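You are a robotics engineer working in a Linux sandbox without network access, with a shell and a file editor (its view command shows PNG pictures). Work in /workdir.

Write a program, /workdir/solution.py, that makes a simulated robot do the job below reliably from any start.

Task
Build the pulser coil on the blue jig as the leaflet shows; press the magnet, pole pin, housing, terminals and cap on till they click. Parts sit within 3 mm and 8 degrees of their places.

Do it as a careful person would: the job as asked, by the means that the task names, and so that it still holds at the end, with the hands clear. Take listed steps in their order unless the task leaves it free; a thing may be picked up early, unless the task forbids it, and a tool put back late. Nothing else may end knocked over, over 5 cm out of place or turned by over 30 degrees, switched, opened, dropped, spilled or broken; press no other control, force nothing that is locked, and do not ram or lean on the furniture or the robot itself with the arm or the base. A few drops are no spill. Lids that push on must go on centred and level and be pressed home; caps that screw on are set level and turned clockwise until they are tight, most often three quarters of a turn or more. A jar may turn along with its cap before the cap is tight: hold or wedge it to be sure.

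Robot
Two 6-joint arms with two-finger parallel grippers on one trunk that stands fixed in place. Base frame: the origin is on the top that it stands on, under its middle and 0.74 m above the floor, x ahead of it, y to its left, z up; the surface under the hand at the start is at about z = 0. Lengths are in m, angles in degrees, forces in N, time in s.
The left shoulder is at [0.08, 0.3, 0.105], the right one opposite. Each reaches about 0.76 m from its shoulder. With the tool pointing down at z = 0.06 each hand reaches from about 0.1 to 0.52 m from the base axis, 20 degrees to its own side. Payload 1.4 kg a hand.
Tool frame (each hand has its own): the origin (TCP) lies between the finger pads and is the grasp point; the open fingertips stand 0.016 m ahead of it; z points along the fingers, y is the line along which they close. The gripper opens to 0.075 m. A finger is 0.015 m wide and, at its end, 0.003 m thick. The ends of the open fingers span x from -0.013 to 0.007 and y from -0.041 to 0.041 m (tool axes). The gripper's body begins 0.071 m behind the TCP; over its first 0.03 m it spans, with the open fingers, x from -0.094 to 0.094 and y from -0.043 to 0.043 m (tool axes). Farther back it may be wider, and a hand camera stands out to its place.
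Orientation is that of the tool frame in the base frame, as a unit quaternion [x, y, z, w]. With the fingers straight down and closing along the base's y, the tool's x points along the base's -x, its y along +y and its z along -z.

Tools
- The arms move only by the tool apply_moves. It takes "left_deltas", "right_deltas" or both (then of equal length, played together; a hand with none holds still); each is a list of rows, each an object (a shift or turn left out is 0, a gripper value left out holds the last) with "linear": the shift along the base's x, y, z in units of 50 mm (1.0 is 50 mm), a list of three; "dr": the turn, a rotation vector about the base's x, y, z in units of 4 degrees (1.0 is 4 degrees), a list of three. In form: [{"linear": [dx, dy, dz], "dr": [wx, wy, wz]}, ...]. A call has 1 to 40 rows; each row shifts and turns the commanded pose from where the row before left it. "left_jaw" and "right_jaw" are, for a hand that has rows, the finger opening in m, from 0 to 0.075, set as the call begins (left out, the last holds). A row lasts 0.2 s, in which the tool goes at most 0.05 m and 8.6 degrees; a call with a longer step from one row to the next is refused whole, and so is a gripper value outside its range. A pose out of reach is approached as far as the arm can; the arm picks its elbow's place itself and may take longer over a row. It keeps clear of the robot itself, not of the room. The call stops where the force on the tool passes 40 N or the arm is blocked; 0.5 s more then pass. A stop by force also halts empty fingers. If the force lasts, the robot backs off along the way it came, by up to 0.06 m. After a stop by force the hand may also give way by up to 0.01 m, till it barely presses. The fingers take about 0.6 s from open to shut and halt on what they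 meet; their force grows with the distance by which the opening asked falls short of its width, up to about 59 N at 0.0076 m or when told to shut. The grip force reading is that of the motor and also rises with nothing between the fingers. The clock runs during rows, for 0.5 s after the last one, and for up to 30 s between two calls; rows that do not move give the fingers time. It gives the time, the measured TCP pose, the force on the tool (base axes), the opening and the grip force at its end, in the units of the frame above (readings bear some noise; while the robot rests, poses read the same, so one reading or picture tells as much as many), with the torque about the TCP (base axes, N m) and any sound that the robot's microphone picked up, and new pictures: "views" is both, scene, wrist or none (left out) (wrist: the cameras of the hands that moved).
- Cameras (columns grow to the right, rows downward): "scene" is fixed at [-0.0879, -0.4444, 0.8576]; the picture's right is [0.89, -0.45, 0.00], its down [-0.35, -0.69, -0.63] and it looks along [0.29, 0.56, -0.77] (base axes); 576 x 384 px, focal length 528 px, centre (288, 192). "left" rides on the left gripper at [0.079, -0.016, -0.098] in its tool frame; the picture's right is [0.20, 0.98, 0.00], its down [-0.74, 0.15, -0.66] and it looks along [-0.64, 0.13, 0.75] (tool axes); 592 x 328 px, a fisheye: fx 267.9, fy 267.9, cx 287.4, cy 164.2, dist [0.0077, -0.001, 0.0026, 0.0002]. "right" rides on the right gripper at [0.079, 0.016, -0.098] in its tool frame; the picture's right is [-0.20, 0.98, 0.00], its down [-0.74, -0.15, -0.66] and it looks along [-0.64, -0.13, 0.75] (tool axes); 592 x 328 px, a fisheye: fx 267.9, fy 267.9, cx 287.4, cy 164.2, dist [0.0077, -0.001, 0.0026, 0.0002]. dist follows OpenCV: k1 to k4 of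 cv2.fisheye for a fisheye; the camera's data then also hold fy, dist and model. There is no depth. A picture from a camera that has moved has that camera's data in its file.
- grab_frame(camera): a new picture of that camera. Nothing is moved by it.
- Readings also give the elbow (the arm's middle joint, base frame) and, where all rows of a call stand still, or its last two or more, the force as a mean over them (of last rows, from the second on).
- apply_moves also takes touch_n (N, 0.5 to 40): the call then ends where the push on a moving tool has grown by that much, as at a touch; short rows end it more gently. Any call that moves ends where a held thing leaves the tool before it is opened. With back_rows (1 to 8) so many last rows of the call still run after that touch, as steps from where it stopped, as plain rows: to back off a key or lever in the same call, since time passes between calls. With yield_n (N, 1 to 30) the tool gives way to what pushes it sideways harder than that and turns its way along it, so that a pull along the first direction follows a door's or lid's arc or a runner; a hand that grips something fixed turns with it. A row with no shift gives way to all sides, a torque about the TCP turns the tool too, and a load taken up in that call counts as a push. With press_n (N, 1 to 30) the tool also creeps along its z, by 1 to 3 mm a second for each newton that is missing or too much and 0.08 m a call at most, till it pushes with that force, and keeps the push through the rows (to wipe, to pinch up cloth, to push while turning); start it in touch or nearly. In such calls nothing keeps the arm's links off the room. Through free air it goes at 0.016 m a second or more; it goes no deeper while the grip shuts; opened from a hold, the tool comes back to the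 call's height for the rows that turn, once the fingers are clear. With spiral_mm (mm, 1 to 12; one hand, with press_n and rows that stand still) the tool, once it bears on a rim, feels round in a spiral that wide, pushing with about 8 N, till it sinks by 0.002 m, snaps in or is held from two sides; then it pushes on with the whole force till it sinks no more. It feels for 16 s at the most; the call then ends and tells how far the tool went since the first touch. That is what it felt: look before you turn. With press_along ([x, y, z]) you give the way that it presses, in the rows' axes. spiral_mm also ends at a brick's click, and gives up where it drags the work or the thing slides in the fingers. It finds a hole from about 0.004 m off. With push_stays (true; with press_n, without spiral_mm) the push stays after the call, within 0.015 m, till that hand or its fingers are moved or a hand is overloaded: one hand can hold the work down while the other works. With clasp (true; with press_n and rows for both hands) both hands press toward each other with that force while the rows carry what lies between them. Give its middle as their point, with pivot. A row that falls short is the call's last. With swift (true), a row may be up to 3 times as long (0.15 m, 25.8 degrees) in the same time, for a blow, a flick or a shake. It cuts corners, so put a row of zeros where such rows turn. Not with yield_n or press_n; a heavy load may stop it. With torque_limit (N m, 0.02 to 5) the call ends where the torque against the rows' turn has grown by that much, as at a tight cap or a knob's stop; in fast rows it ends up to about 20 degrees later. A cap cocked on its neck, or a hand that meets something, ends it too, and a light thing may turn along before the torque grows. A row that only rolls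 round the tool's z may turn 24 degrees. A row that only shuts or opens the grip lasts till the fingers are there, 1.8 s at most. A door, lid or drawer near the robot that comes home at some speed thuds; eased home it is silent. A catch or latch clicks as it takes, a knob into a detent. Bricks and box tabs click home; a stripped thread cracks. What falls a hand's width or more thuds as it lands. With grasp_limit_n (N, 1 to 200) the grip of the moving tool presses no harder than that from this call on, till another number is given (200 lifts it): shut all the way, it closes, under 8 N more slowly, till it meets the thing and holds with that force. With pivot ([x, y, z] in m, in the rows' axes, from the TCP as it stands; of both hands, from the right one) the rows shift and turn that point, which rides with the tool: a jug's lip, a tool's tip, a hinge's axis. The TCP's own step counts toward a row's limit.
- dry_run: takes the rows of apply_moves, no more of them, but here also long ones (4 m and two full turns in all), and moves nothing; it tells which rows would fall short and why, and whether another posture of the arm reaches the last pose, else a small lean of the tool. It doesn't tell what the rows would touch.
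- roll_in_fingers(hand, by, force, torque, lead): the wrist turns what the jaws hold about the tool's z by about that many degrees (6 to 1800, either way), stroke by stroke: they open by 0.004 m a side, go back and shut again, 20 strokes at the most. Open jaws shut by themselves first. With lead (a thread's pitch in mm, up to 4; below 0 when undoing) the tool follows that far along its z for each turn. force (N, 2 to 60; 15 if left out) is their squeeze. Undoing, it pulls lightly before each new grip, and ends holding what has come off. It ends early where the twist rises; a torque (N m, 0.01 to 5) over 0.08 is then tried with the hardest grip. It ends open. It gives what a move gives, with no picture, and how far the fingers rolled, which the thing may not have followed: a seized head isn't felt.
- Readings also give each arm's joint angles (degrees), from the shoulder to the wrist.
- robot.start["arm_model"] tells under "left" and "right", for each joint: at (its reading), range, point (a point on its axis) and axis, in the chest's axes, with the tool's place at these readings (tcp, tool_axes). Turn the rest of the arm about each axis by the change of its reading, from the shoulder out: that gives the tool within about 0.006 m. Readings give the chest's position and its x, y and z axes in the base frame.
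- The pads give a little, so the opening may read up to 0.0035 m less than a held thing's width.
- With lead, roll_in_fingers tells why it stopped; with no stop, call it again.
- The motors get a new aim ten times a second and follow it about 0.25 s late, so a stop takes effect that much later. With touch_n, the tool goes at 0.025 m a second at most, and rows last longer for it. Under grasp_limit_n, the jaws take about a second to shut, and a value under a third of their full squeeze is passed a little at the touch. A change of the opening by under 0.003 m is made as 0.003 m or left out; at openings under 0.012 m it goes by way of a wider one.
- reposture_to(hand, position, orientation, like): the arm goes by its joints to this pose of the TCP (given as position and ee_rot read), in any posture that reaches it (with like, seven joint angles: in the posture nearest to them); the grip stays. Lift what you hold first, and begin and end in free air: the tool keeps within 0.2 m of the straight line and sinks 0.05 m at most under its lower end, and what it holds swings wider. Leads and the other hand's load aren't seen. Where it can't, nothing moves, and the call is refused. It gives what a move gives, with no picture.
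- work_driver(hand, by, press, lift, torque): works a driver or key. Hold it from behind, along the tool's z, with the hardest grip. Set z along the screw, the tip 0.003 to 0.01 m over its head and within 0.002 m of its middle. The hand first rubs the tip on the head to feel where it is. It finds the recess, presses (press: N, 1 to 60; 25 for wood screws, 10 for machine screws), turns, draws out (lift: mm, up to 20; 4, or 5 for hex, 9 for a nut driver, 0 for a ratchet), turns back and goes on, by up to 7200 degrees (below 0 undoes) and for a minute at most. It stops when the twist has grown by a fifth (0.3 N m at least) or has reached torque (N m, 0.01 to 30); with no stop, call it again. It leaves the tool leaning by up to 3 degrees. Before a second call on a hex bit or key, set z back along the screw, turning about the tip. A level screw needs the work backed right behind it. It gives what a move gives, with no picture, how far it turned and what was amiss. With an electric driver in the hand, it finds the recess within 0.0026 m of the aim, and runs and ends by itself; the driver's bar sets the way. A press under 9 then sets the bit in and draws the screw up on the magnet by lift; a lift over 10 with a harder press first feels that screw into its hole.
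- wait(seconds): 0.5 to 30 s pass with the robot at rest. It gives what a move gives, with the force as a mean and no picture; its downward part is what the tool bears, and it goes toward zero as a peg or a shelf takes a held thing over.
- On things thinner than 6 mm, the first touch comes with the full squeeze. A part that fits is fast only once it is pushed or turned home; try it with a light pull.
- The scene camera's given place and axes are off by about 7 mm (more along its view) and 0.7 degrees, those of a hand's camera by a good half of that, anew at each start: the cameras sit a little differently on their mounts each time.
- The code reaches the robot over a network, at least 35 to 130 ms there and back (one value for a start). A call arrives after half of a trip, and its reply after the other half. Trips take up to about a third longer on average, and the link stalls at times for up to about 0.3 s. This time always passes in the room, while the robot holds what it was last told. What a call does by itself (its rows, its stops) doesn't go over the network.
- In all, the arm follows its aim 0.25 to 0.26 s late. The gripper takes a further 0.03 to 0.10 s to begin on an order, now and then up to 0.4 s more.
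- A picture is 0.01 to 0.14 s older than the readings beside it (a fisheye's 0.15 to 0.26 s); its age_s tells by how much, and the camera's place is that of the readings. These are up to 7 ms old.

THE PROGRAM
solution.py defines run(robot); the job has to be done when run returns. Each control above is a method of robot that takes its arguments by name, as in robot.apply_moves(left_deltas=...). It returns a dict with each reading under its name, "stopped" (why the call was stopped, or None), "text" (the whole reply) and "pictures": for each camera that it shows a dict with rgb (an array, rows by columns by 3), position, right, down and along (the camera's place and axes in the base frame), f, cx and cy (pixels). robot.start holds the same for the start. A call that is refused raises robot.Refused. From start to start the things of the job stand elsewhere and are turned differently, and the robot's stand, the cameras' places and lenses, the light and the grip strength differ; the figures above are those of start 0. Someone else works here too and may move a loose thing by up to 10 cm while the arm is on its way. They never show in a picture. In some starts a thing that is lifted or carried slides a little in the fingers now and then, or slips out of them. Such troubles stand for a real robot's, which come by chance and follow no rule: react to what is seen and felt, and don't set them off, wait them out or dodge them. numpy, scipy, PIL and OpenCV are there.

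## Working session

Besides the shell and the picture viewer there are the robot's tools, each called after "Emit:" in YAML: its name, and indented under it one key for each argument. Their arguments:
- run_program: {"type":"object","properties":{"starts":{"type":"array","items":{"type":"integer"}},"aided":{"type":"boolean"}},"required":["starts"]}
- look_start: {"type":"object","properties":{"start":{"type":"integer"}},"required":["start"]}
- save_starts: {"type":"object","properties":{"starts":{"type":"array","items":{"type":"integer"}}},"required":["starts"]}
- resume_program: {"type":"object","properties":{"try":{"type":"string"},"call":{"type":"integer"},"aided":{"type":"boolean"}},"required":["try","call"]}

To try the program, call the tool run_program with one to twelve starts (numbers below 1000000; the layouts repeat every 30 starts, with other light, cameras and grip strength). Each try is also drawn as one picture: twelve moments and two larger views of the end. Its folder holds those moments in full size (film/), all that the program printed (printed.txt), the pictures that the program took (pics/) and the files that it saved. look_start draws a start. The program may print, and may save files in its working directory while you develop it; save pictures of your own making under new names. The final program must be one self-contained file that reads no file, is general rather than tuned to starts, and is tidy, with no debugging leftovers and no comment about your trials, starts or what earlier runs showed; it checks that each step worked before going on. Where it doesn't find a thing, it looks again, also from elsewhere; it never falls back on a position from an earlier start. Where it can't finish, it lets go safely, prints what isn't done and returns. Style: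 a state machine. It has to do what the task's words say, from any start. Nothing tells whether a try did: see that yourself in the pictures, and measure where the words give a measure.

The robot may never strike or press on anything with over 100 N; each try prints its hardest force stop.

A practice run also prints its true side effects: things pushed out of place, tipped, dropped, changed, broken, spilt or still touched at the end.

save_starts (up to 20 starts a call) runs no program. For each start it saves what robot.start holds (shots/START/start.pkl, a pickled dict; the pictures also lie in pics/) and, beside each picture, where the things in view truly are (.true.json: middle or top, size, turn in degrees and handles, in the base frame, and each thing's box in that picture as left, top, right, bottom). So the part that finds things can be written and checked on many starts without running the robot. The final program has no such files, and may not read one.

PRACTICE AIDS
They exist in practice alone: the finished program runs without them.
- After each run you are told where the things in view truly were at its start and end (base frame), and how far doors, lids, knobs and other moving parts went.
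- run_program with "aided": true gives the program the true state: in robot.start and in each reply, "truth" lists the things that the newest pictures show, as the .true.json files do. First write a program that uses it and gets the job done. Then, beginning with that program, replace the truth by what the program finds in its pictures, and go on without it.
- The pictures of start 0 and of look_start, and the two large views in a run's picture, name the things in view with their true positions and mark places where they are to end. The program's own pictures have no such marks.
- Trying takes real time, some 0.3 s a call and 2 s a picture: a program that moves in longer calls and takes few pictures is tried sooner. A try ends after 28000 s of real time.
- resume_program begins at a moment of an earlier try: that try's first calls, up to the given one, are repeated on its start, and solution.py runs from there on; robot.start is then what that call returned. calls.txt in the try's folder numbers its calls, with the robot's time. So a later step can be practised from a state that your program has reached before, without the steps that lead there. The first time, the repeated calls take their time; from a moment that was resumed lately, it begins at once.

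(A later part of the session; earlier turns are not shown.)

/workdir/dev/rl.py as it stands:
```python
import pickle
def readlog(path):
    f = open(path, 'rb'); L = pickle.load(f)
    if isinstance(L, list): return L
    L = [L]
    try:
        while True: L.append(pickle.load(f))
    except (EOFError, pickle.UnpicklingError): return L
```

Emit:
run_program:
  starts: [120,121,122,123,128,130,132,133,137,148]
  aided: true

```text
start 120: the program ran to its end; ended at 677 s after 488 calls; force stops 0; side effects: none; picture: runs/022_start120/film.png
truly, at the start (base frame, m): coil bracket middle [0.356, 0.044, 0.006], turned 43.0 degrees; wound bobbin middle [0.378, -0.063, 0.007], turned -23.0 degrees; round magnet middle [0.114, 0.117, 0.005], turned -72.0 degrees; coil housing middle [0.136, 0.055, 0.015], turned -18.0 degrees; green terminal middle [0.291, 0.019, 0.013], turned 136.0 degrees; green terminal middle [0.154, -0.055, 0.013], turned 174.0 degrees; red pole cap middle [0.379, 0.135, 0.006], turned 41.0 degrees; yellow plug middle [0.301, 0.332, 0.007], turned -90.0 degrees; yellow plug middle [0.301, 0.388, 0.007], turned -90.0 degrees; white plug middle [0.301, 0.452, 0.007], turned -90.0 degrees; long parts board middle [0.25, 0.18, 0.005], turned -90.0 degrees; yellow lead middle [0.185, 0.36, 0.003]; white plug middle [0.301, 0.508, 0.007], turned -90.0 degrees; white lead middle [0.185, 0.48, 0.003]; green plug middle [0.301, 0.57, 0.006], turned -90.0 degrees; coil leaflet middle [0.519, 0.01, 0.133], turned -90.0 degrees
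truly, at the end (base frame, m): coil bracket middle [0.24, 0.01, 0.022], turned 90.0 degrees; coil housing middle [0.24, 0.01, 0.038], turned -90.0 degrees; green terminal middle [0.24, 0.025, 0.059], turned -151.0 degrees; green terminal middle [0.24, -0.006, 0.059], turned 158.0 degrees; red pole cap middle [0.24, 0.01, 0.06], turned 26.0 degrees; yellow plug middle [0.301, 0.332, 0.007], turned -90.0 degrees; yellow plug middle [0.301, 0.388, 0.007], turned -90.0 degrees; yellow lead middle [0.185, 0.36, 0.003]; white plug middle [0.301, 0.452, 0.007], turned -90.0 degrees; white plug middle [0.301, 0.508, 0.007], turned -90.0 degrees; long parts board middle [0.25, 0.18, 0.005], turned -90.0 degrees; white lead middle [0.185, 0.48, 0.003]; green plug middle [0.301, 0.57, 0.006], turned -90.0 degrees; short parts board middle [0.144, -0.126, 0.009], turned -104.0 degrees; wiring chart middle [0.54, 0.6, 0.18], turned -90.0 degrees; coil leaflet middle [0.519, 0.01, 0.133], turned -90.0 degrees
The coil is built.

start 121: the program ran to its end; ended at 621 s after 450 calls; force stops 0; side effects: none; picture: runs/022_start121/film.png
truly, at the start (base frame, m): coil bracket middle [0.392, -0.068, 0.006], turned 28.0 degrees; wound bobbin middle [0.425, -0.141, 0.007], turned 24.0 degrees; round magnet middle [0.355, -0.006, 0.005], turned -88.0 degrees; pole pin middle [0.085, 0.052, 0.013], turned -124.0 degrees; coil housing middle [0.27, -0.379, 0.023], turned 85.0 degrees; green terminal middle [0.306, -0.008, 0.013], turned -82.0 degrees; green terminal middle [0.219, 0.011, 0.013], turned -177.0 degrees; red pole cap middle [0.348, 0.102, 0.015], turned -72.0 degrees; yellow plug middle [0.351, 0.288, 0.007], turned -90.0 degrees;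 white plug middle [0.351, 0.352, 0.007], turned -90.0 degrees; yellow plug middle [0.351, 0.232, 0.007], turned -90.0 degrees; short parts board middle [0.318, -0.294, 0.009], turned -76.0 degrees; white plug middle [0.351, 0.408, 0.007], turned -90.0 degrees; yellow lead middle [0.235, 0.26, 0.003]; green plug middle [0.351, 0.47, 0.006], turned -90.0 degrees; white lead middle [0.235, 0.38, 0.003]
truly, at the end (base frame, m): coil bracket middle [0.29, -0.09, 0.022], turned 90.0 degrees; coil housing middle [0.29, -0.09, 0.038], turned 90.0 degrees; green terminal middle [0.29, -0.105, 0.059], turned -50.0 degrees; green terminal middle [0.289, -0.074, 0.059], turned -148.0 degrees; red pole cap middle [0.29, -0.09, 0.06], turned -128.0 degrees; short parts board middle [0.318, -0.294, 0.009], turned -76.0 degrees; white plug middle [0.351, 0.352, 0.007], turned -90.0 degrees; yellow plug middle [0.351, 0.288, 0.007], turned -90.0 degrees; yellow lead middle [0.235, 0.26, 0.003]; yellow plug middle [0.351, 0.232, 0.007], turned -90.0 degrees; long parts board middle [0.317, 0.105, 0.005], turned -77.0 degrees; wiring chart middle [0.59, 0.5, 0.18], turned -90.0 degrees; coil leaflet middle [0.567, -0.069, 0.133], turned -88.0 degrees
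The coil is built.

start 122: the program ran to its end; ended at 687 s after 506 calls; force stops 0; side effects: none; picture: runs/022_start122/film.png
truly, at the start (base frame, m): coil bracket middle [0.432, 0.03, 0.006], turned -14.0 degrees; wound bobbin middle [0.488, 0.097, 0.007], turned 101.0 degrees; round magnet middle [0.398, 0.213, 0.005], turned -139.0 degrees; pole pin middle [0.324, 0.175, 0.022], turned 158.0 degrees; coil housing middle [0.212, -0.026, 0.015], turned -96.0 degrees; green terminal middle [0.219, -0.091, 0.013], turned 110.0 degrees; green terminal middle [0.269, -0.106, 0.013], turned 97.0 degrees; red pole cap middle [0.527, -0.313, 0.006], turned 83.0 degrees; yellow plug middle [0.401, 0.282, 0.007], turned -90.0 degrees; yellow plug middle [0.401, 0.338, 0.007], turned -90.0 degrees; white plug middle [0.401, 0.402, 0.007], turned -90.0 degrees; short parts board middle [0.34, -0.21, 0.009], turned -90.0 degrees; yellow lead middle [0.285, 0.31, 0.003]; white plug middle [0.401, 0.458, 0.007], turned -90.0 degrees; white lead middle [0.285, 0.43, 0.003]; long parts board middle [0.271, 0.118, 0.005], turned -88.0 degrees
truly, at the end (base frame, m): coil bracket middle [0.34, -0.04, 0.022], turned -90.0 degrees; wound bobbin middle [0.339, -0.039, 0.043], turned -169.0 degrees; pole pin middle [0.34, -0.04, 0.046], turned 160.0 degrees; coil housing middle [0.34, -0.04, 0.038], turned -90.0 degrees; green terminal middle [0.339, -0.024, 0.059], turned 140.0 degrees; green terminal middle [0.34, -0.055, 0.059], turned 142.0 degrees; red pole cap middle [0.34, -0.04, 0.06], turned -126.0 degrees; yellow lead middle [0.285, 0.31, 0.003]; white lead middle [0.285, 0.43, 0.003]; yellow plug middle [0.401, 0.338, 0.007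], turned -90.0 degrees; white plug middle [0.401, 0.402, 0.007], turned -90.0 degrees; yellow plug middle [0.401, 0.282, 0.007], turned -90.0 degrees; short parts board middle [0.34, -0.21, 0.009], turned -90.0 degrees; white plug middle [0.401, 0.458, 0.007], turned -90.0 degrees; green plug middle [0.401, 0.52, 0.006], turned -90.0 degrees; long parts board middle [0.271, 0.118, 0.005], turned -88.0 degrees
The coil is built.

start 123: the program ran to its end; ended at 761 s after 545 calls; force stops 0; side effects: none; picture: runs/022_start123/film.png
truly, at the start (base frame, m): coil bracket middle [0.449, -0.041, 0.006], turned 49.0 degrees; wound bobbin middle [0.227, 0.083, 0.007], turned -135.0 degrees; round magnet middle [0.407, 0.037, 0.005], turned -105.0 degrees; pole pin middle [0.425, 0.141, 0.022], turned -135.0 degrees; coil housing middle [0.289, -0.226, 0.024], turned 79.0 degrees; green terminal middle [0.323, 0.151, 0.022], turned 40.0 degrees; green terminal middle [0.479, -0.107, 0.013], turned -71.0 degrees; red pole cap middle [0.197, -0.002, 0.006], turned 22.0 degrees; yellow plug middle [0.401, 0.332, 0.007], turned -90.0 degrees; yellow plug middle [0.401, 0.388, 0.007], turned -90.0 degrees; long parts board middle [0.358, 0.205, 0.005], turned -91.0 degrees; short parts board middle [0.364, -0.199, 0.009], turned -95.0 degrees; yellow lead middle [0.285, 0.36, 0.003]; white plug middle [0.401, 0.452, 0.007], turned -90.0 degrees; white plug middle [0.401, 0.508, 0.007], turned -90.0 degrees; white lead middle [0.285, 0.48, 0.003]
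truly, at the end (base frame, m): coil bracket middle [0.34, 0.01, 0.022], turned 90.0 degrees; coil housing middle [0.34, 0.01, 0.038], turned 90.0 degrees; green terminal middle [0.34, 0.026, 0.059], turned -18.0 degrees; green terminal middle [0.34, -0.005, 0.059], turned -54.0 degrees; red pole cap middle [0.34, 0.011, 0.06], turned -7.0 degrees; long parts board middle [0.358, 0.205, 0.005], turned -91.0 degrees; short parts board middle [0.364, -0.199, 0.009], turned -95.0 degrees
magnet: it isn't in sight
The coil is built.

start 128: the program ran to its end; ended at 830 s after 655 calls; force stops 0; side effects: none; picture: runs/022_start128/film.png
truly, at the start (base frame, m): coil bracket middle [0.469, -0.04, 0.006], turned -93.0 degrees; wound bobbin middle [0.413, -0.12, 0.007], turned -140.0 degrees; round magnet middle [0.184, 0.082, 0.005], turned -103.0 degrees; pole pin middle [0.489, 0.148, 0.013], turned -140.0 degrees; coil housing middle [0.247, -0.014, 0.015], turned -50.0 degrees; green terminal middle [0.269, -0.072, 0.013], turned 11.0 degrees; yellow plug middle [0.401, 0.332, 0.007], turned -90.0 degrees; yellow plug middle [0.401, 0.388, 0.007], turned -90.0 degrees; long parts board middle [0.35, 0.18, 0.005], turned -90.0 degrees; yellow lead middle [0.285, 0.36, 0.003]; white plug middle [0.401, 0.452, 0.007], turned -90.0 degrees; short parts board middle [0.258, -0.19, 0.009], turned -89.0 degrees; white plug middle [0.401, 0.508, 0.007], turned -90.0 degrees; white lead middle [0.285, 0.48, 0.003]; green plug middle [0.401, 0.57, 0.006], turned -90.0 degrees; coil leaflet middle [0.619, 0.01, 0.133], turned -90.0 degrees
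truly, at the end (base frame, m): coil bracket middle [0.34, 0.01, 0.022], turned -90.0 degrees; pole pin middle [0.34, 0.01, 0.046], turned -113.0 degrees; coil housing middle [0.34, 0.01, 0.038], turned -90.0 degrees; green terminal middle [0.34, -0.006, 0.059], turned 52.0 degrees; green terminal middle [0.341, 0.025, 0.059], turned -48.0 degrees; red pole cap middle [0.34, 0.01, 0.06], turned 2.0 degrees; yellow lead middle [0.285, 0.36, 0.003]; yellow plug middle [0.401, 0.332, 0.007], turned -90.0 degrees; white lead middle [0.285, 0.48, 0.003]; short parts board middle [0.258, -0.19, 0.009], turned -89.0 degrees; long parts board middle [0.35, 0.18, 0.005], turned -90.0 degrees; wiring chart middle [0.64, 0.6, 0.18], turned -90.0 degrees
terminal: it doesn't go into its seat
The coil is built.

start 130: the program ran to its end; ended at 668 s after 488 calls; force stops 0; side effects: none; picture: runs/022_start130/film.png
truly, at the start (base frame, m): coil bracket middle [0.152, -0.039, 0.006], turned -129.0 degrees; wound bobbin middle [0.42, 0.022, 0.007], turned -128.0 degrees; round magnet middle [0.43, 0.107, 0.005], turned -124.0 degrees; pole pin middle [0.433, -0.165, 0.013], turned 4.0 degrees; coil housing middle [0.349, -0.119, 0.02], turned 134.0 degrees; green terminal middle [0.287, -0.294, 0.013], turned 34.0 degrees; green terminal middle [0.425, -0.021, 0.013], turned 2.0 degrees; red pole cap middle [0.413, -0.12, 0.006], turned 69.0 degrees; yellow plug middle [0.351, 0.282, 0.007], turned -90.0 degrees; yellow plug middle [0.351, 0.338, 0.007], turned -90.0 degrees; white plug middle [0.351, 0.402, 0.007], turned -90.0 degrees; short parts board middle [0.277, -0.208, 0.009], turned -90.0 degrees; yellow lead middle [0.235,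 0.31, 0.003]; white plug middle [0.351, 0.458, 0.007], turned -90.0 degrees; long parts board middle [0.3, 0.13, 0.005], turned -90.0 degrees; white lead middle [0.235, 0.43, 0.003]
truly, at the end (base frame, m): coil bracket middle [0.29, -0.04, 0.022], turned -90.0 degrees; coil housing middle [0.29, -0.04, 0.038], turned 90.0 degrees; green terminal middle [0.29, -0.024, 0.059], turned 121.0 degrees; green terminal middle [0.29, -0.055, 0.059], turned 11.0 degrees; red pole cap middle [0.29, -0.04, 0.06], turned 68.0 degrees; yellow lead middle [0.235, 0.31, 0.003]; yellow plug middle [0.351, 0.282, 0.007], turned -90.0 degrees; short parts board middle [0.277, -0.208, 0.009], turned -90.0 degrees; long parts board middle [0.3, 0.13, 0.005], turned -90.0 degrees; wiring chart middle [0.59, 0.55, 0.18], turned -90.0 degrees; coil leaflet middle [0.569, -0.04, 0.133], turned -90.0 degrees
The coil is built.

start 132: the program ran to its end; ended at 861 s after 634 calls; force stops 0; side effects: none; picture: runs/022_start132/film.png
truly, at the start (base frame, m): coil bracket middle [0.276, 0.194, 0.015], turned 42.0 degrees; wound bobbin middle [0.152, -0.039, 0.007], turned 171.0 degrees; round magnet middle [0.384, -0.058, 0.005], turned 42.0 degrees; pole pin middle [0.436, 0.045, 0.013], turned -107.0 degrees; coil housing middle [0.408, -0.137, 0.015], turned 83.0 degrees; green terminal middle [0.347, -0.032, 0.013], turned 33.0 degrees; green terminal middle [0.301, 0.077, 0.017], turned 87.0 degrees; red pole cap middle [0.323, -0.262, 0.006], turned -132.0 degrees; yellow plug middle [0.351, 0.332, 0.007], turned -90.0 degrees; yellow plug middle [0.351, 0.388, 0.007], turned -90.0 degrees; long parts board middle [0.291, 0.205, 0.005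], turned -97.0 degrees; white plug middle [0.351, 0.452, 0.007], turned -90.0 degrees; yellow lead middle [0.235, 0.36, 0.003]; short parts board middle [0.29, -0.16, 0.009], turned -90.0 degrees; white plug middle [0.351, 0.508, 0.007], turned -90.0 degrees; white lead middle [0.235, 0.48, 0.003]
truly, at the end (base frame, m): coil bracket middle [0.29, 0.011, 0.022], turned -90.0 degrees; coil housing middle [0.29, 0.011, 0.038], turned 91.0 degrees; green terminal middle [0.289, 0.026, 0.059], turned 93.0 degrees; green terminal middle [0.29, -0.005, 0.059], turned 68.0 degrees; red pole cap middle [0.29, 0.011, 0.06], turned -43.0 degrees; yellow lead middle [0.235, 0.36, 0.003]; yellow plug middle [0.351, 0.332, 0.007], turned -90.0 degrees; white plug middle [0.351, 0.452, 0.007], turned -90.0 degrees; white lead middle [0.235, 0.48, 0.003]; long parts board middle [0.291, 0.205, 0.005], turned -97.0 degrees; short parts board middle [0.29, -0.16, 0.009], turned -90.0 degrees; green plug middle [0.351, 0.57, 0.006], turned -90.0 degrees; wiring chart middle [0.59, 0.6, 0.18], turned -90.0 degrees; coil leaflet middle [0.564, 0.069, 0.133], turned -92.0 degrees
housing: it doesn't go into its seat
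The coil is built.

start 133: the program ran to its end; ended at 741 s after 546 calls; force stops 0; side effects: none; picture: runs/022_start133/film.png
truly, at the start (base frame, m): coil bracket middle [0.129, 0.076, 0.015], turned 38.0 degrees; wound bobbin middle [0.185, 0.047, 0.016], turned -164.0 degrees; round magnet middle [0.454, -0.177, 0.005], turned 151.0 degrees; pole pin middle [0.387, 0.156, 0.013], turned -11.0 degrees; coil housing middle [0.447, -0.017, 0.015], turned -8.0 degrees; green terminal middle [0.22, -0.173, 0.013], turned 106.0 degrees; green terminal middle [0.428, -0.066, 0.013], turned -28.0 degrees; red pole cap middle [0.428, -0.125, 0.006], turned -72.0 degrees; yellow plug middle [0.401, 0.282, 0.007], turned -90.0 degrees; yellow plug middle [0.401, 0.338, 0.007], turned -90.0 degrees; white plug middle [0.401, 0.402, 0.007], turned -90.0 degrees; short parts board middle [0.34, -0.21, 0.009], turned -90.0 degrees; yellow lead middle [0.285, 0.31, 0.003]; white plug middle [0.401, 0.458, 0.007], turned -90.0 degrees; white lead middle [0.285, 0.43, 0.003]; green plug middle [0.401, 0.52, 0.006], turned -90.0 degrees
truly, at the end (base frame, m): coil bracket middle [0.34, -0.04, 0.022], turned 89.0 degrees; wound bobbin middle [0.34, -0.039, 0.043], turned 166.0 degrees; round magnet middle [0.34, -0.04, 0.028], turned -103.0 degrees; pole pin middle [0.34, -0.04, 0.046], turned 33.0 degrees; coil housing middle [0.34, -0.04, 0.038], turned -91.0 degrees; green terminal middle [0.34, -0.024, 0.059], turned 165.0 degrees; green terminal middle [0.34, -0.055, 0.059], turned -15.0 degrees; red pole cap middle [0.34, -0.04, 0.06], turned -28.0 degrees; yellow lead middle [0.285, 0.31, 0.003]; white lead middle [0.285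, 0.43, 0.003]; yellow plug middle [0.401, 0.338, 0.007], turned -90.0 degrees; white plug middle [0.401, 0.402, 0.007], turned -90.0 degrees; yellow plug middle [0.401, 0.282, 0.007], turned -90.0 degrees; short parts board middle [0.34, -0.21, 0.009], turned -90.0 degrees; white plug middle [0.401, 0.458, 0.007], turned -90.0 degrees; green plug middle [0.401, 0.52, 0.006], turned -90.0 degrees
magnet: it isn't in sight
The coil is built.

start 137: the program ran to its end; ended at 705 s after 320 calls; force stops 0; side effects: none; picture: runs/022_start137/film.png
truly, at the start (base frame, m): coil bracket middle [0.166, 0.108, 0.006], turned 116.0 degrees; wound bobbin middle [0.368, 0.29, 0.007], turned 105.0 degrees; round magnet middle [0.178, 0.021, 0.005], turned 75.0 degrees; pole pin middle [0.421, 0.237, 0.005], turned -47.0 degrees; coil housing middle [0.405, -0.288, 0.015], turned 137.0 degrees; green terminal middle [0.311, 0.09, 0.022], turned -80.0 degrees; green terminal middle [0.242, -0.188, 0.013], turned 162.0 degrees; red pole cap middle [0.244, 0.033, 0.006], turned 137.0 degrees; yellow plug middle [0.401, 0.332, 0.007], turned -90.0 degrees; yellow plug middle [0.401, 0.388, 0.007], turned -90.0 degrees; yellow lead middle [0.285, 0.36, 0.003]; short parts board middle [0.34, -0.16, 0.009], turned -90.0 degrees; white plug middle [0.401, 0.452, 0.007], turned -90.0 degrees; long parts board middle [0.331, 0.151, 0.005], turned -93.0 degrees; white plug middle [0.401, 0.508, 0.007], turned -90.0 degrees; white lead middle [0.285, 0.48, 0.003]
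truly, at the end (base frame, m): coil bracket middle [0.339, 0.01, 0.022], turned 90.0 degrees; wound bobbin middle [0.368, 0.29, 0.007], turned 105.0 degrees; round magnet middle [0.339, 0.01, 0.028], turned 43.0 degrees; pole pin middle [0.421, 0.237, 0.005], turned -47.0 degrees; coil housing middle [0.405, -0.288, 0.015], turned 137.0 degrees; green terminal middle [0.242, -0.188, 0.013], turned 162.0 degrees; yellow lead middle [0.285, 0.36, 0.003]; white lead middle [0.285, 0.48, 0.003]; yellow plug middle [0.401, 0.332, 0.007], turned -90.0 degrees; yellow plug middle [0.401, 0.388, 0.007], turned -90.0 degrees; white plug middle [0.401, 0.452, 0.007], turned -90.0 degrees; short parts board middle [0.34, -0.16, 0.009], turned -90.0 degrees; white plug middle [0.401, 0.508, 0.007], turned -90.0 degrees; long parts board middle [0.331, 0.151, 0.005], turned -93.0 degrees; green plug middle [0.401, 0.57, 0.006], turned -90.0 degrees; coil leaflet middle [0.583, -0.037, 0.133], turned -90.0 degrees
pole pin: neither hand can take it where it lies
pole pin: neither hand can take it where it lies
pole pin: neither hand can take it where it lies
pole pin: neither hand can take it where it lies
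pole pin: neither hand can take it where it lies
pole pin: neither hand can take it where it lies
pole pin: neither hand can take it where it lies
pole pin: neither hand can take it where it lies
pole pin: neither hand can take it where it lies
pole pin: neither hand can take it where it lies
pole pin: neither hand can take it where it lies
pole pin: neither hand can take it where it lies
pole pin: neither hand can take it where it lies
Not done: pole pin, bobbin, housing, terminal, terminal, cap

start 148: the program ran to its end; ended at 657 s after 323 calls; force stops 0; side effects: none; picture: runs/022_start148/film.png
truly, at the start (base frame, m): coil bracket middle [0.295, 0.084, 0.015], turned -91.0 degrees; wound bobbin middle [0.222, 0.092, 0.016], turned -8.0 degrees; round magnet middle [0.319, 0.243, 0.005], turned 35.0 degrees; pole pin middle [0.413, 0.04, 0.005], turned 73.0 degrees; coil housing middle [0.419, -0.214, 0.015], turned 89.0 degrees; green terminal middle [0.385, -0.323, 0.013], turned 157.0 degrees; green terminal middle [0.359, -0.122, 0.013], turned 47.0 degrees; red pole cap middle [0.29, -0.309, 0.006], turned 129.0 degrees; yellow plug middle [0.351, 0.282, 0.007], turned -90.0 degrees; yellow plug middle [0.351, 0.338, 0.007], turned -90.0 degrees; white plug middle [0.351, 0.402, 0.007], turned -90.0 degrees; short parts board middle [0.29, -0.21, 0.009], turned -90.0 degrees; yellow lead middle [0.235, 0.31, 0.003]; white plug middle [0.351, 0.458, 0.007], turned -90.0 degrees; long parts board middle [0.299, 0.118, 0.005], turned -97.0 degrees; white lead middle [0.235, 0.43, 0.003]
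truly, at the end (base frame, m): coil bracket middle [0.29, -0.04, 0.022], turned -90.0 degrees; wound bobbin middle [0.222, 0.092, 0.016], turned -8.0 degrees; round magnet middle [0.29, -0.04, 0.028], turned 2.0 degrees; pole pin middle [0.413, 0.04, 0.005], turned 73.0 degrees; coil housing middle [0.419, -0.214, 0.015], turned 89.0 degrees; green terminal middle [0.385, -0.323, 0.013], turned 157.0 degrees; green terminal middle [0.359, -0.122, 0.013], turned 47.0 degrees; red pole cap middle [0.29, -0.309, 0.006], turned 129.0 degrees; yellow lead middle [0.235, 0.31, 0.003]; yellow plug middle [0.351, 0.338, 0.007], turned -90.0 degrees; white plug middle [0.351, 0.402, 0.007], turned -90.0 degrees; white lead middle [0.235, 0.43, 0.003]; yellow plug middle [0.351, 0.282, 0.007], turned -90.0 degrees; white plug middle [0.351, 0.458, 0.007], turned -90.0 degrees; short parts board middle [0.29, -0.21, 0.009], turned -90.0 degrees; green plug middle [0.351, 0.52, 0.006], turned -90.0 degrees
pole pin: neither hand can take it where it lies
pole pin: neither hand can take it where it lies
pole pin: neither hand can take it where it lies
pole pin: neither hand can take it where it lies
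pole pin: neither hand can take it where it lies
pole pin: neither hand can take it where it lies
pole pin: neither hand can take it where it lies
pole pin: neither hand can take it where it lies
pole pin: neither hand can take it where it lies
pole pin: neither hand can take it where it lies
pole pin: neither hand can take it where it lies
pole pin: neither hand can take it where it lies
pole pin: neither hand can take it where it lies
Not done: pole pin, bobbin, housing, terminal, terminal, cap
```

```bash
cd /workdir; for s in 120 121 122 123 128 130 132 133; do echo $s; dev/s 022_start$s; done; dev/s 022_start148 | cut -c1-600; ls tmp/*.py; cat dev/u2.py
```

```text
120
0:FIND_JIG bracket 0:CALIBRATE bracket 28:SURVEY 66:I bracket 74:G 94:C 100:N 122:P 127:I magnet 133:G 155:C 162:N 169:P 174:I pole pin 180:G 202:C 209:N 213:P 219:I bobbin 225:G 244:C 252:N 265:P 270:I housing 276:G 292:C 297:N 337:P 344:I terminal 352:G 372:C 380:N 393:P 399:I terminal 407:G 422:C 429:N 435:P 441:I cap 447:G 467:C 475:N 481:P 486:FINISH 
121
0:FIND_JIG bracket 0:CALIBRATE bracket 28:SURVEY 66:I bracket 72:G 89:C 95:N 99:P 104:I magnet 110:G 130:C 139:N 144:P 149:I pole pin 155:G 177:C 186:N 192:P 198:I bobbin 204:G 226:C 235:N 243:P 248:I housing 254:G 269:C 276:N 291:P 297:I terminal 305:G 327:C 336:N 345:P 351:I terminal 357:G 378:C 387:N 393:P 399:I cap 407:G 423:C 432:N 443:P 448:FINISH 
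122
0:FIND_JIG bracket 0:CALIBRATE bracket 28:SURVEY 66:I bracket 74:G 89:C 96:N 102:P 107:I magnet 113:G 136:C 145:N 154:P 159:I pole pin 165:G 185:C 194:N 200:P 206:I bobbin 212:G 234:C 242:N 249:P 254:I housing 262:G 277:C 283:N 327:P 333:I terminal 339:G 361:C 369:N 381:P 387:I terminal 393:G 414:C 422:N 446:P 452:I cap 460:G 483:C 492:N 498:P 504:FINISH 
123
0:FIND_JIG bracket 0:CALIBRATE bracket 28:SURVEY 66:I bracket 72:G 90:C 95:N 101:P 106:I magnet 114:I magnet 114! it isn't in sight 115:SURVEY 153:I magnet 159:G 179:C 188:N 200:P 205:I pole pin 213:G 235:C 243:N 253:P 259:I bobbin 265:G 283:C 291:N 299:P 304:I housing 312:G 328:C 334:N 359:P 366:I terminal 374:G 397:C 405:N 411:P 417:I terminal 425:G 446:C 454:N 491:P 497:I cap 503:G 524:C 532:N 537:P 543:FINISH 
128
0:FIND_JIG bracket 0:CALIBRATE bracket 28:SURVEY 66:I bracket 72:G 90:C 97:N 103:P 108:I magnet 114:G 138:C 147:N 152:P 157:I pole pin 163:G 184:C 194:N 199:P 205:I bobbin 213:G 235:C 243:N 254:P 259:I housing 265:G 281:C 287:N 321:P 328:I terminal 334:G 351:C 359:N 469! it doesn't go into its seat 471:D 481:I terminal 492:G 514:C 523:N 541:P 547:I terminal 555:G 578:C 585:N 599:P 605:I cap 613:G 633:C 641:N 647:P 653:FINISH 
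130
0:FIND_JIG bracket 0:CALIBRATE bracket 28:SURVEY 66:I bracket 74:G 91:C 96:N 103:P 108:I magnet 116:G 139:C 147:N 158:P 163:I pole pin 171:G 194:C 203:N 210:P 216:I bobbin 224:G 246:C 254:N 262:P 267:I housing 275:G 293:C 300:N 328:P 335:I terminal 341:G 361:C 369:N 380:P 386:I terminal 392:G 410:C 417:N 430:P 436:I cap 444:G 466:C 475:N 481:P 486:FINISH 
132
0:FIND_JIG bracket 0:CALIBRATE bracket 28:SURVEY 66:I bracket 74:G 90:C 96:N 103:P 108:I magnet 116:G 138:C 147:N 157:P 165:TAMP magnet 176:P 181:I pole pin 189:G 214:C 222:N 227:P 233:I bobbin 239:G 256:C 264:N 276:P 281:I housing 289:G 305:C 310:N 409! it doesn't go into its seat 411:D 419:I housing 430:G 446:C 451:N 460:P 467:I terminal 475:G 499:C 508:N 514:P 520:I terminal 528:G 544:C 553:N 565:P 573:TAMP terminal 580:P 586:I cap 592:G 613:C 622:N 627:P 632:FINISH 
133
0:FIND_JIG bracket 0:CALIBRATE bracket 28:SURVEY 66:I bracket 72:G 90:C 96:N 102:P 107:I magnet 113:I magnet 113! it isn't in sight 114:SURVEY 154:I magnet 160:G 183:C 191:N 201:P 206:I pole pin 214:G 235:C 244:N 249:P 255:I bobbin 263:G 279:C 287:N 297:P 302:I housing 308:G 324:C 331:N 375:P 382:I terminal 388:G 408:C 415:N 439:P 445:I terminal 451:G 471:C 480:N 493:P 499:I cap 505:G 524:C 533:N 539:P 544:FINISH 
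0:FIND_JIG bracket 0:CALIBRATE bracket 28:SURVEY 66:I bracket 74:G 90:C 95:N 102:P 107:I magnet 113:G 134:C 143:N 153:P 158:I pole pin 164:G 164! neither hand can take it where it lies 165:I pole pin 171:G 171! neither hand can take it where it lies 172:I pole pin 181:G 181! neither hand can take it where it lies 182:I pole pin 191:G 191! neither hand can take it where it lies 192:I pole pin 201:G 201! neither hand can take it where it lies 202:I pole pin 211:G 211! neither hand can take it where it lies 212:I pole pin 221:G 221! neither hand can take it where it lies 222:I pole pin 231:G 231!
tmp/an1.py
tmp/c1.py
tmp/collect.py
tmp/e.py
tmp/ed.py
tmp/f1.py
tmp/f2.py
tmp/h.py
tmp/j.py
tmp/j1.py
tmp/j2.py
tmp/j3.py
tmp/j4.py
tmp/jv.py
tmp/jv2.py
tmp/k.py
tmp/kin0.py
tmp/m.py
tmp/m1.py
tmp/mont.py
tmp/p1.py
tmp/p2.py
tmp/p3.py
tmp/prof.py
tmp/s1.py
tmp/s2.py
tmp/s3.py
tmp/s4.py
tmp/s5.py
tmp/t.py
tmp/t1.py
tmp/t10.py
tmp/t11.py
tmp/t12.py
tmp/t13.py
tmp/t14.py
tmp/t15.py
tmp/t16.py
tmp/t2.py
tmp/t3.py
tmp/t4.py
tmp/t5.py
tmp/t6.py
tmp/t7.py
tmp/t8.py
tmp/t9.py
tmp/tr.py
tmp/v.py
tmp/v2.py
tmp/v3.py
import pickle,glob,json,sys
for _f in sorted(glob.glob('/workdir/src/*.py')): exec(compile(open(_f).read(),_f,'exec'))
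np.set_printoptions(precision=2,suppress=True,linewidth=170)
def crop(im,c,half,zoom,flip=True,gamma=1.0):
    M=np.array([[1/zoom,0,c[0]-half],[0,1/zoom,c[1]-half]])
    o=cv2.warpAffine(np.asarray(im).astype(np.uint8),M,(int(round(2*half*zoom)),)*2,flags=cv2.INTER_CUBIC|cv2.WARP_INVERSE_MAP)[...,::-1]
    if gamma!=1: o=(255*(o/255.)**gamma).astype(np.uint8)
    return np.ascontiguousarray(o[::-1,::-1] if flip else o)
def sheet(ims,cols,path='/workdir/tmp/a.png'):
    ims=list(ims)
    while len(ims)%cols: ims.append(np.zeros_like(ims[0]))
    cv2.imwrite(path,np.vstack([np.hstack(ims[i:i+cols]) for i in range(0,len(ims),cols)]))
exec(open('/workdir/dev/rl.py').read())
def loadlog(p): return readlog(f'/workdir/runs/{p}/log.pkl')
```

```bash
cd /workdir && grep -l "ckpt" tmp/*.py dev/*; cat tmp/t15.py; echo ------; cat tmp/t16.py; echo -----; cat tmp/t13.py; cat src/a_geometry.py
```

```text
dev/build.py
dev/hooks.py
import re,glob,pickle,numpy as np
np.set_printoptions(precision=2,suppress=True,linewidth=170)
exec(open('/workdir/dev/rl.py').read())
S=[]
for d in sorted(glob.glob('/workdir/runs/01[89]_*')):
    L=readlog(d+'/log.pkl'); seq=None
    for l in open(d+'/dbg.txt'):
        m=re.match(r'\[(\d+)\] == (\w+) ?(.*) cpu',l)
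        if m:
            if seq and len(seq[2])>0: S.append(seq)
            seq=(d[-12:],m[3],[],int(m[1])) if m[2]=='INSERT' else None; continue
        m=re.match(r'\[(\d+)\]\s+lowered off \[([^\]]*)\] F \[([^\]]*)\] lag \[([^\]]*)\]',l)
        if m and seq:
            n=int(m[1]); h='left' if 'left_deltas' in L[n][1] else 'right'; p=np.array(L[n][2][h+'_position'])*1e3
            o=p[:2]-[60,300 if h=='left' else -300]; o/=np.hypot(*o); R=np.array([o,[-o[1],o[0]]])
            if not seq[2]: R0=R
            off,lag=(np.array(m[i].split(),float) for i in (2,4))
            seq[2].append((R0@p[:2],R0@lag[:2],R0@off[:2],off[2]))
pickle.dump(S,open('/workdir/tmp/land.pkl','wb'))
------
import pickle,numpy as np
np.set_printoptions(precision=2,suppress=True,linewidth=170)
S=pickle.load(open('/workdir/tmp/land.pkl','rb'))
for k in (0,1):
    X=[];Y=[]
    for _,kind,q,_ in S:
        for i in range(2,len(q)):
            a,b=q[i-1],q[i]; mean=np.mean([x[1][k] for x in q[:i]])
            X.append([(b[0]+b[1]-a[0]-a[1])[k],a[1][k]-mean,1]); Y.append((b[0]-a[0])[k])
    X,Y=np.array(X),np.array(Y); ok=(abs(X[:,0])<4)&(abs(X[:,1])<4); X,Y=X[ok],Y[ok]; c=np.linalg.lstsq(X,Y,rcond=None)[0]; print('rad tan'.split()[k],len(Y),c,'res',(Y-X@c).std(),'cmd sd',X[:,0].std())
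for kind in ('bracket','magnet','pole pin','bobbin','housing','terminal','cap'):
    Q=[q for _,k,q,_ in S if k==kind]; print(kind,[len(q) for q in Q]); E=np.array([q[-1][2] for q in Q]); F=np.array([q[0][2] for q in Q]); print('   last',E.mean(0),E.std(0),'first',F.mean(0),F.std(0))
for r,k,q,n in S:
    if len(q)>7 and k!='pole pin': print(r,k,n,' '.join(f'{x[2][0]:.1f},{x[2][1]:.1f}:{x[3]:.0f}' for x in q))
-----
import sys; runs=sys.argv[1:]; sys.argv=['x']
exec(open('/workdir/dev/pe.py').read())
def job(run):
    V,S,c,f=surveyed(run); L=loadlog(run)[0][2]
    feet=[Chain(L['arm_model'][n],np.array(L['chest position'])).foot for n in ('left','right')]; print(run,np.array(feet)*1e3,L['chest position'],L['chest axes'])
    P=grid((0.08,0),(.14,.4),.005); tot=0; w=0
    for v in S:
        px,s=v.sees(P); s=s**3; tot=tot+cv2.remap(v.rgb,px,None,1)*s[...,None]; w=w+s[...,None]
    im=np.uint8(255*(tot/(w+1e-6)/255)**.7)[...,::-1].copy()
    t=np.uint8(c.bench.bears(P)); im[(cv2.morphologyEx(t,cv2.MORPH_GRADIENT,np.ones((2,2)))>0)]=(0,0,255)
    m=(norm(P[...,:2])<.045)
    for ft in feet: m|=(np.abs(P-ft)[...,:2]<[.036,.1]).all(-1)
    im[(cv2.morphologyEx(np.uint8(m),cv2.MORPH_GRADIENT,np.ones((2,2)))>0)]=(0,255,255)
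    return cv2.resize(np.ascontiguousarray(im.transpose(1,0,2)[::-1,::-1]),None,fx=1.9,fy=1.9)
with Pool(2) as P: sheet(P.map(job,runs),2)
"""Build the pulser coil on the blue jig.

The leaflet's order is: bracket, magnet, pole pin, bobbin, housing, two terminals, cap.
Every thing is known by its shape. The edges of these shapes are fitted to the pictures, and
one Kalman filter turns the fits into the true places of the hands, the jig and the parts.
A state machine (class Job, at the end) takes each part from the bench to its seat.
"""
from contextlib import suppress
from copy import copy
from dataclasses import dataclass, replace
from enum import Enum, auto
from functools import cached_property, lru_cache
from itertools import islice, product

import cv2
import numpy as np
from scipy.linalg import block_diag
from scipy.spatial import ConvexHull
from scipy.spatial.transform import Rotation

MM = 0.001
DEG = np.pi / 180
AHEAD, ACROSS, UP = np.eye(3)


# ------------------------------------------------------------------------------- geometry

def unit(v):
    return v / np.maximum(norm(v), 1e-12)[..., None]


def norm(v):
    return np.sqrt(np.einsum("...i,...i", v, v))


def turn(vector):
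    return cv2.Rodrigues(np.array(vector, float))[0]


def turn_vector(matrix):
    return Rotation.from_matrix(matrix).as_rotvec()


def turn_between(a, b):
    """The least turn that takes direction a to direction b, as a rotation vector."""
    axis = np.cross(a, b)
    return unit(axis) * np.arctan2(norm(axis), np.dot(a, b))


def bearing(v):
    return np.arctan2(v[1], v[0])


def towards(angle):
    return np.array([np.cos(angle), np.sin(angle), 0])


def wrapped(angle):
    return (angle + np.pi) % (2 * np.pi) - np.pi


def tilt_of(a):
    return np.arccos(np.clip(a[2, 2], -1, 1))


def pose(position=(0, 0, 0), rotation=np.eye(3)):
    out = np.eye(4)
    out[:3, :3], out[:3, 3] = rotation, position
    return out


def inverse(a):
    return pose(-a[:3, :3].T @ a[:3, 3], a[:3, :3].T)


def apply(a, points):
    return np.asarray(points) @ a[:3, :3].T + a[:3, 3]


def gap(a, b):
    """The shift and the turn (six numbers) that take pose a to pose b."""
    return np.concatenate([b[:3, 3] - a[:3, 3], turn_vector(b[:3, :3] @ a[:3, :3].T)])


def shifted(a, step):
    """Pose a after a shift (three numbers) or a shift and a turn about its origin (six)."""
    rotation = a[:3, :3] if len(step) == 3 else turn(step[3:]) @ a[:3, :3]
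    return pose(a[:3, 3] + step[:3], rotation)


def turned_over(a):
    return a @ np.diag([1, -1, -1, 1])


def hand_pose(position, heading, lean=0.0):
    """Fingers down, the camera facing along heading, the fingertips leaning that way by lean."""
    return pose(position, turn(UP * heading) @ turn(ACROSS * (np.pi - lean)))


def spread(shift_mm, turn_deg):
    """Standard deviations of a pose; each argument is one number or three."""
    return np.r_[np.broadcast_to(shift_mm, 3) * MM, np.broadcast_to(turn_deg, 3) * DEG]


class Chain:
    """The kinematics of one arm."""

    MOVING = [0, 1, 3, 4, 5, 6]

    def __init__(self, model, chest):
        at, limits, points, axes = (np.array(model[key], float)[self.MOVING]
                                    for key in ("at", "range", "point", "axis"))
        self.rest, self.limits = at * DEG, limits * DEG
        self.points, self.axes = points + chest, unit(axes)
        self.foot = self.points[0] * [1, 1, 0]
        self.tool = pose(np.add(model["tcp"], chest),
                         turn(turn_vector(np.transpose(model["tool_axes"]))))

    def links(self, joints):
        frames = [np.eye(4)]
        for point, axis, angle in zip(self.points, self.axes, joints - self.rest):
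            rotation = turn(axis * angle)
            frames.append(frames[-1] @ pose(point - rotation @ point, rotation))
        return np.array(frames[1:])

    def forward(self, joints):
        return self.links(joints)[-1] @ self.tool

    def motion(self, joints):
        """The tool's pose and, a row for each joint, how that joint shifts and turns it."""
        frames = self.links(joints)
        tool = frames[-1] @ self.tool
        axes = np.einsum("nij,nj->ni", frames[:, :3, :3], self.axes)
        points = np.einsum("nij,nj->ni", frames[:, :3, :3], self.points) + frames[:, :3, 3]
        return tool, np.hstack([np.cross(axes, tool[:3, 3] - points), axes])

    def solve(self, goal, seed=None):
        """Joint angles for a tool pose, regardless of the joints' ranges; None if out of reach."""
        if seed is None:
            out = bearing(goal[:3, 3] - self.foot)
            roll = wrapped(bearing(goal[:3, 1]) - out - np.pi / 2)
            seed = [out * np.sign(self.axes[0, 2]), *self.rest[1:5], roll * np.sign(self.axes[5, 2])]
        joints = np.array(seed, float)
        for _ in range(16):
            tool, rates = self.motion(joints)
            error = gap(tool, goal)
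            if np.abs(error).max() < 1e-6:
                return joints
            step = np.linalg.solve(rates @ rates.T + 1e-6 * np.eye(6), rates @ error)
            joints += step * min(1, 0.5 / np.abs(step).max())
        return None

    def room(self, joints):
        """How far the joints are from their nearest end; below zero if beyond it."""
        if joints is None:
            return -1.0
        return min((joints - self.limits[:, 0]).min(), (self.limits[:, 1] - joints).min(),
                   (joints[2] - 25 * DEG) / 3)
```

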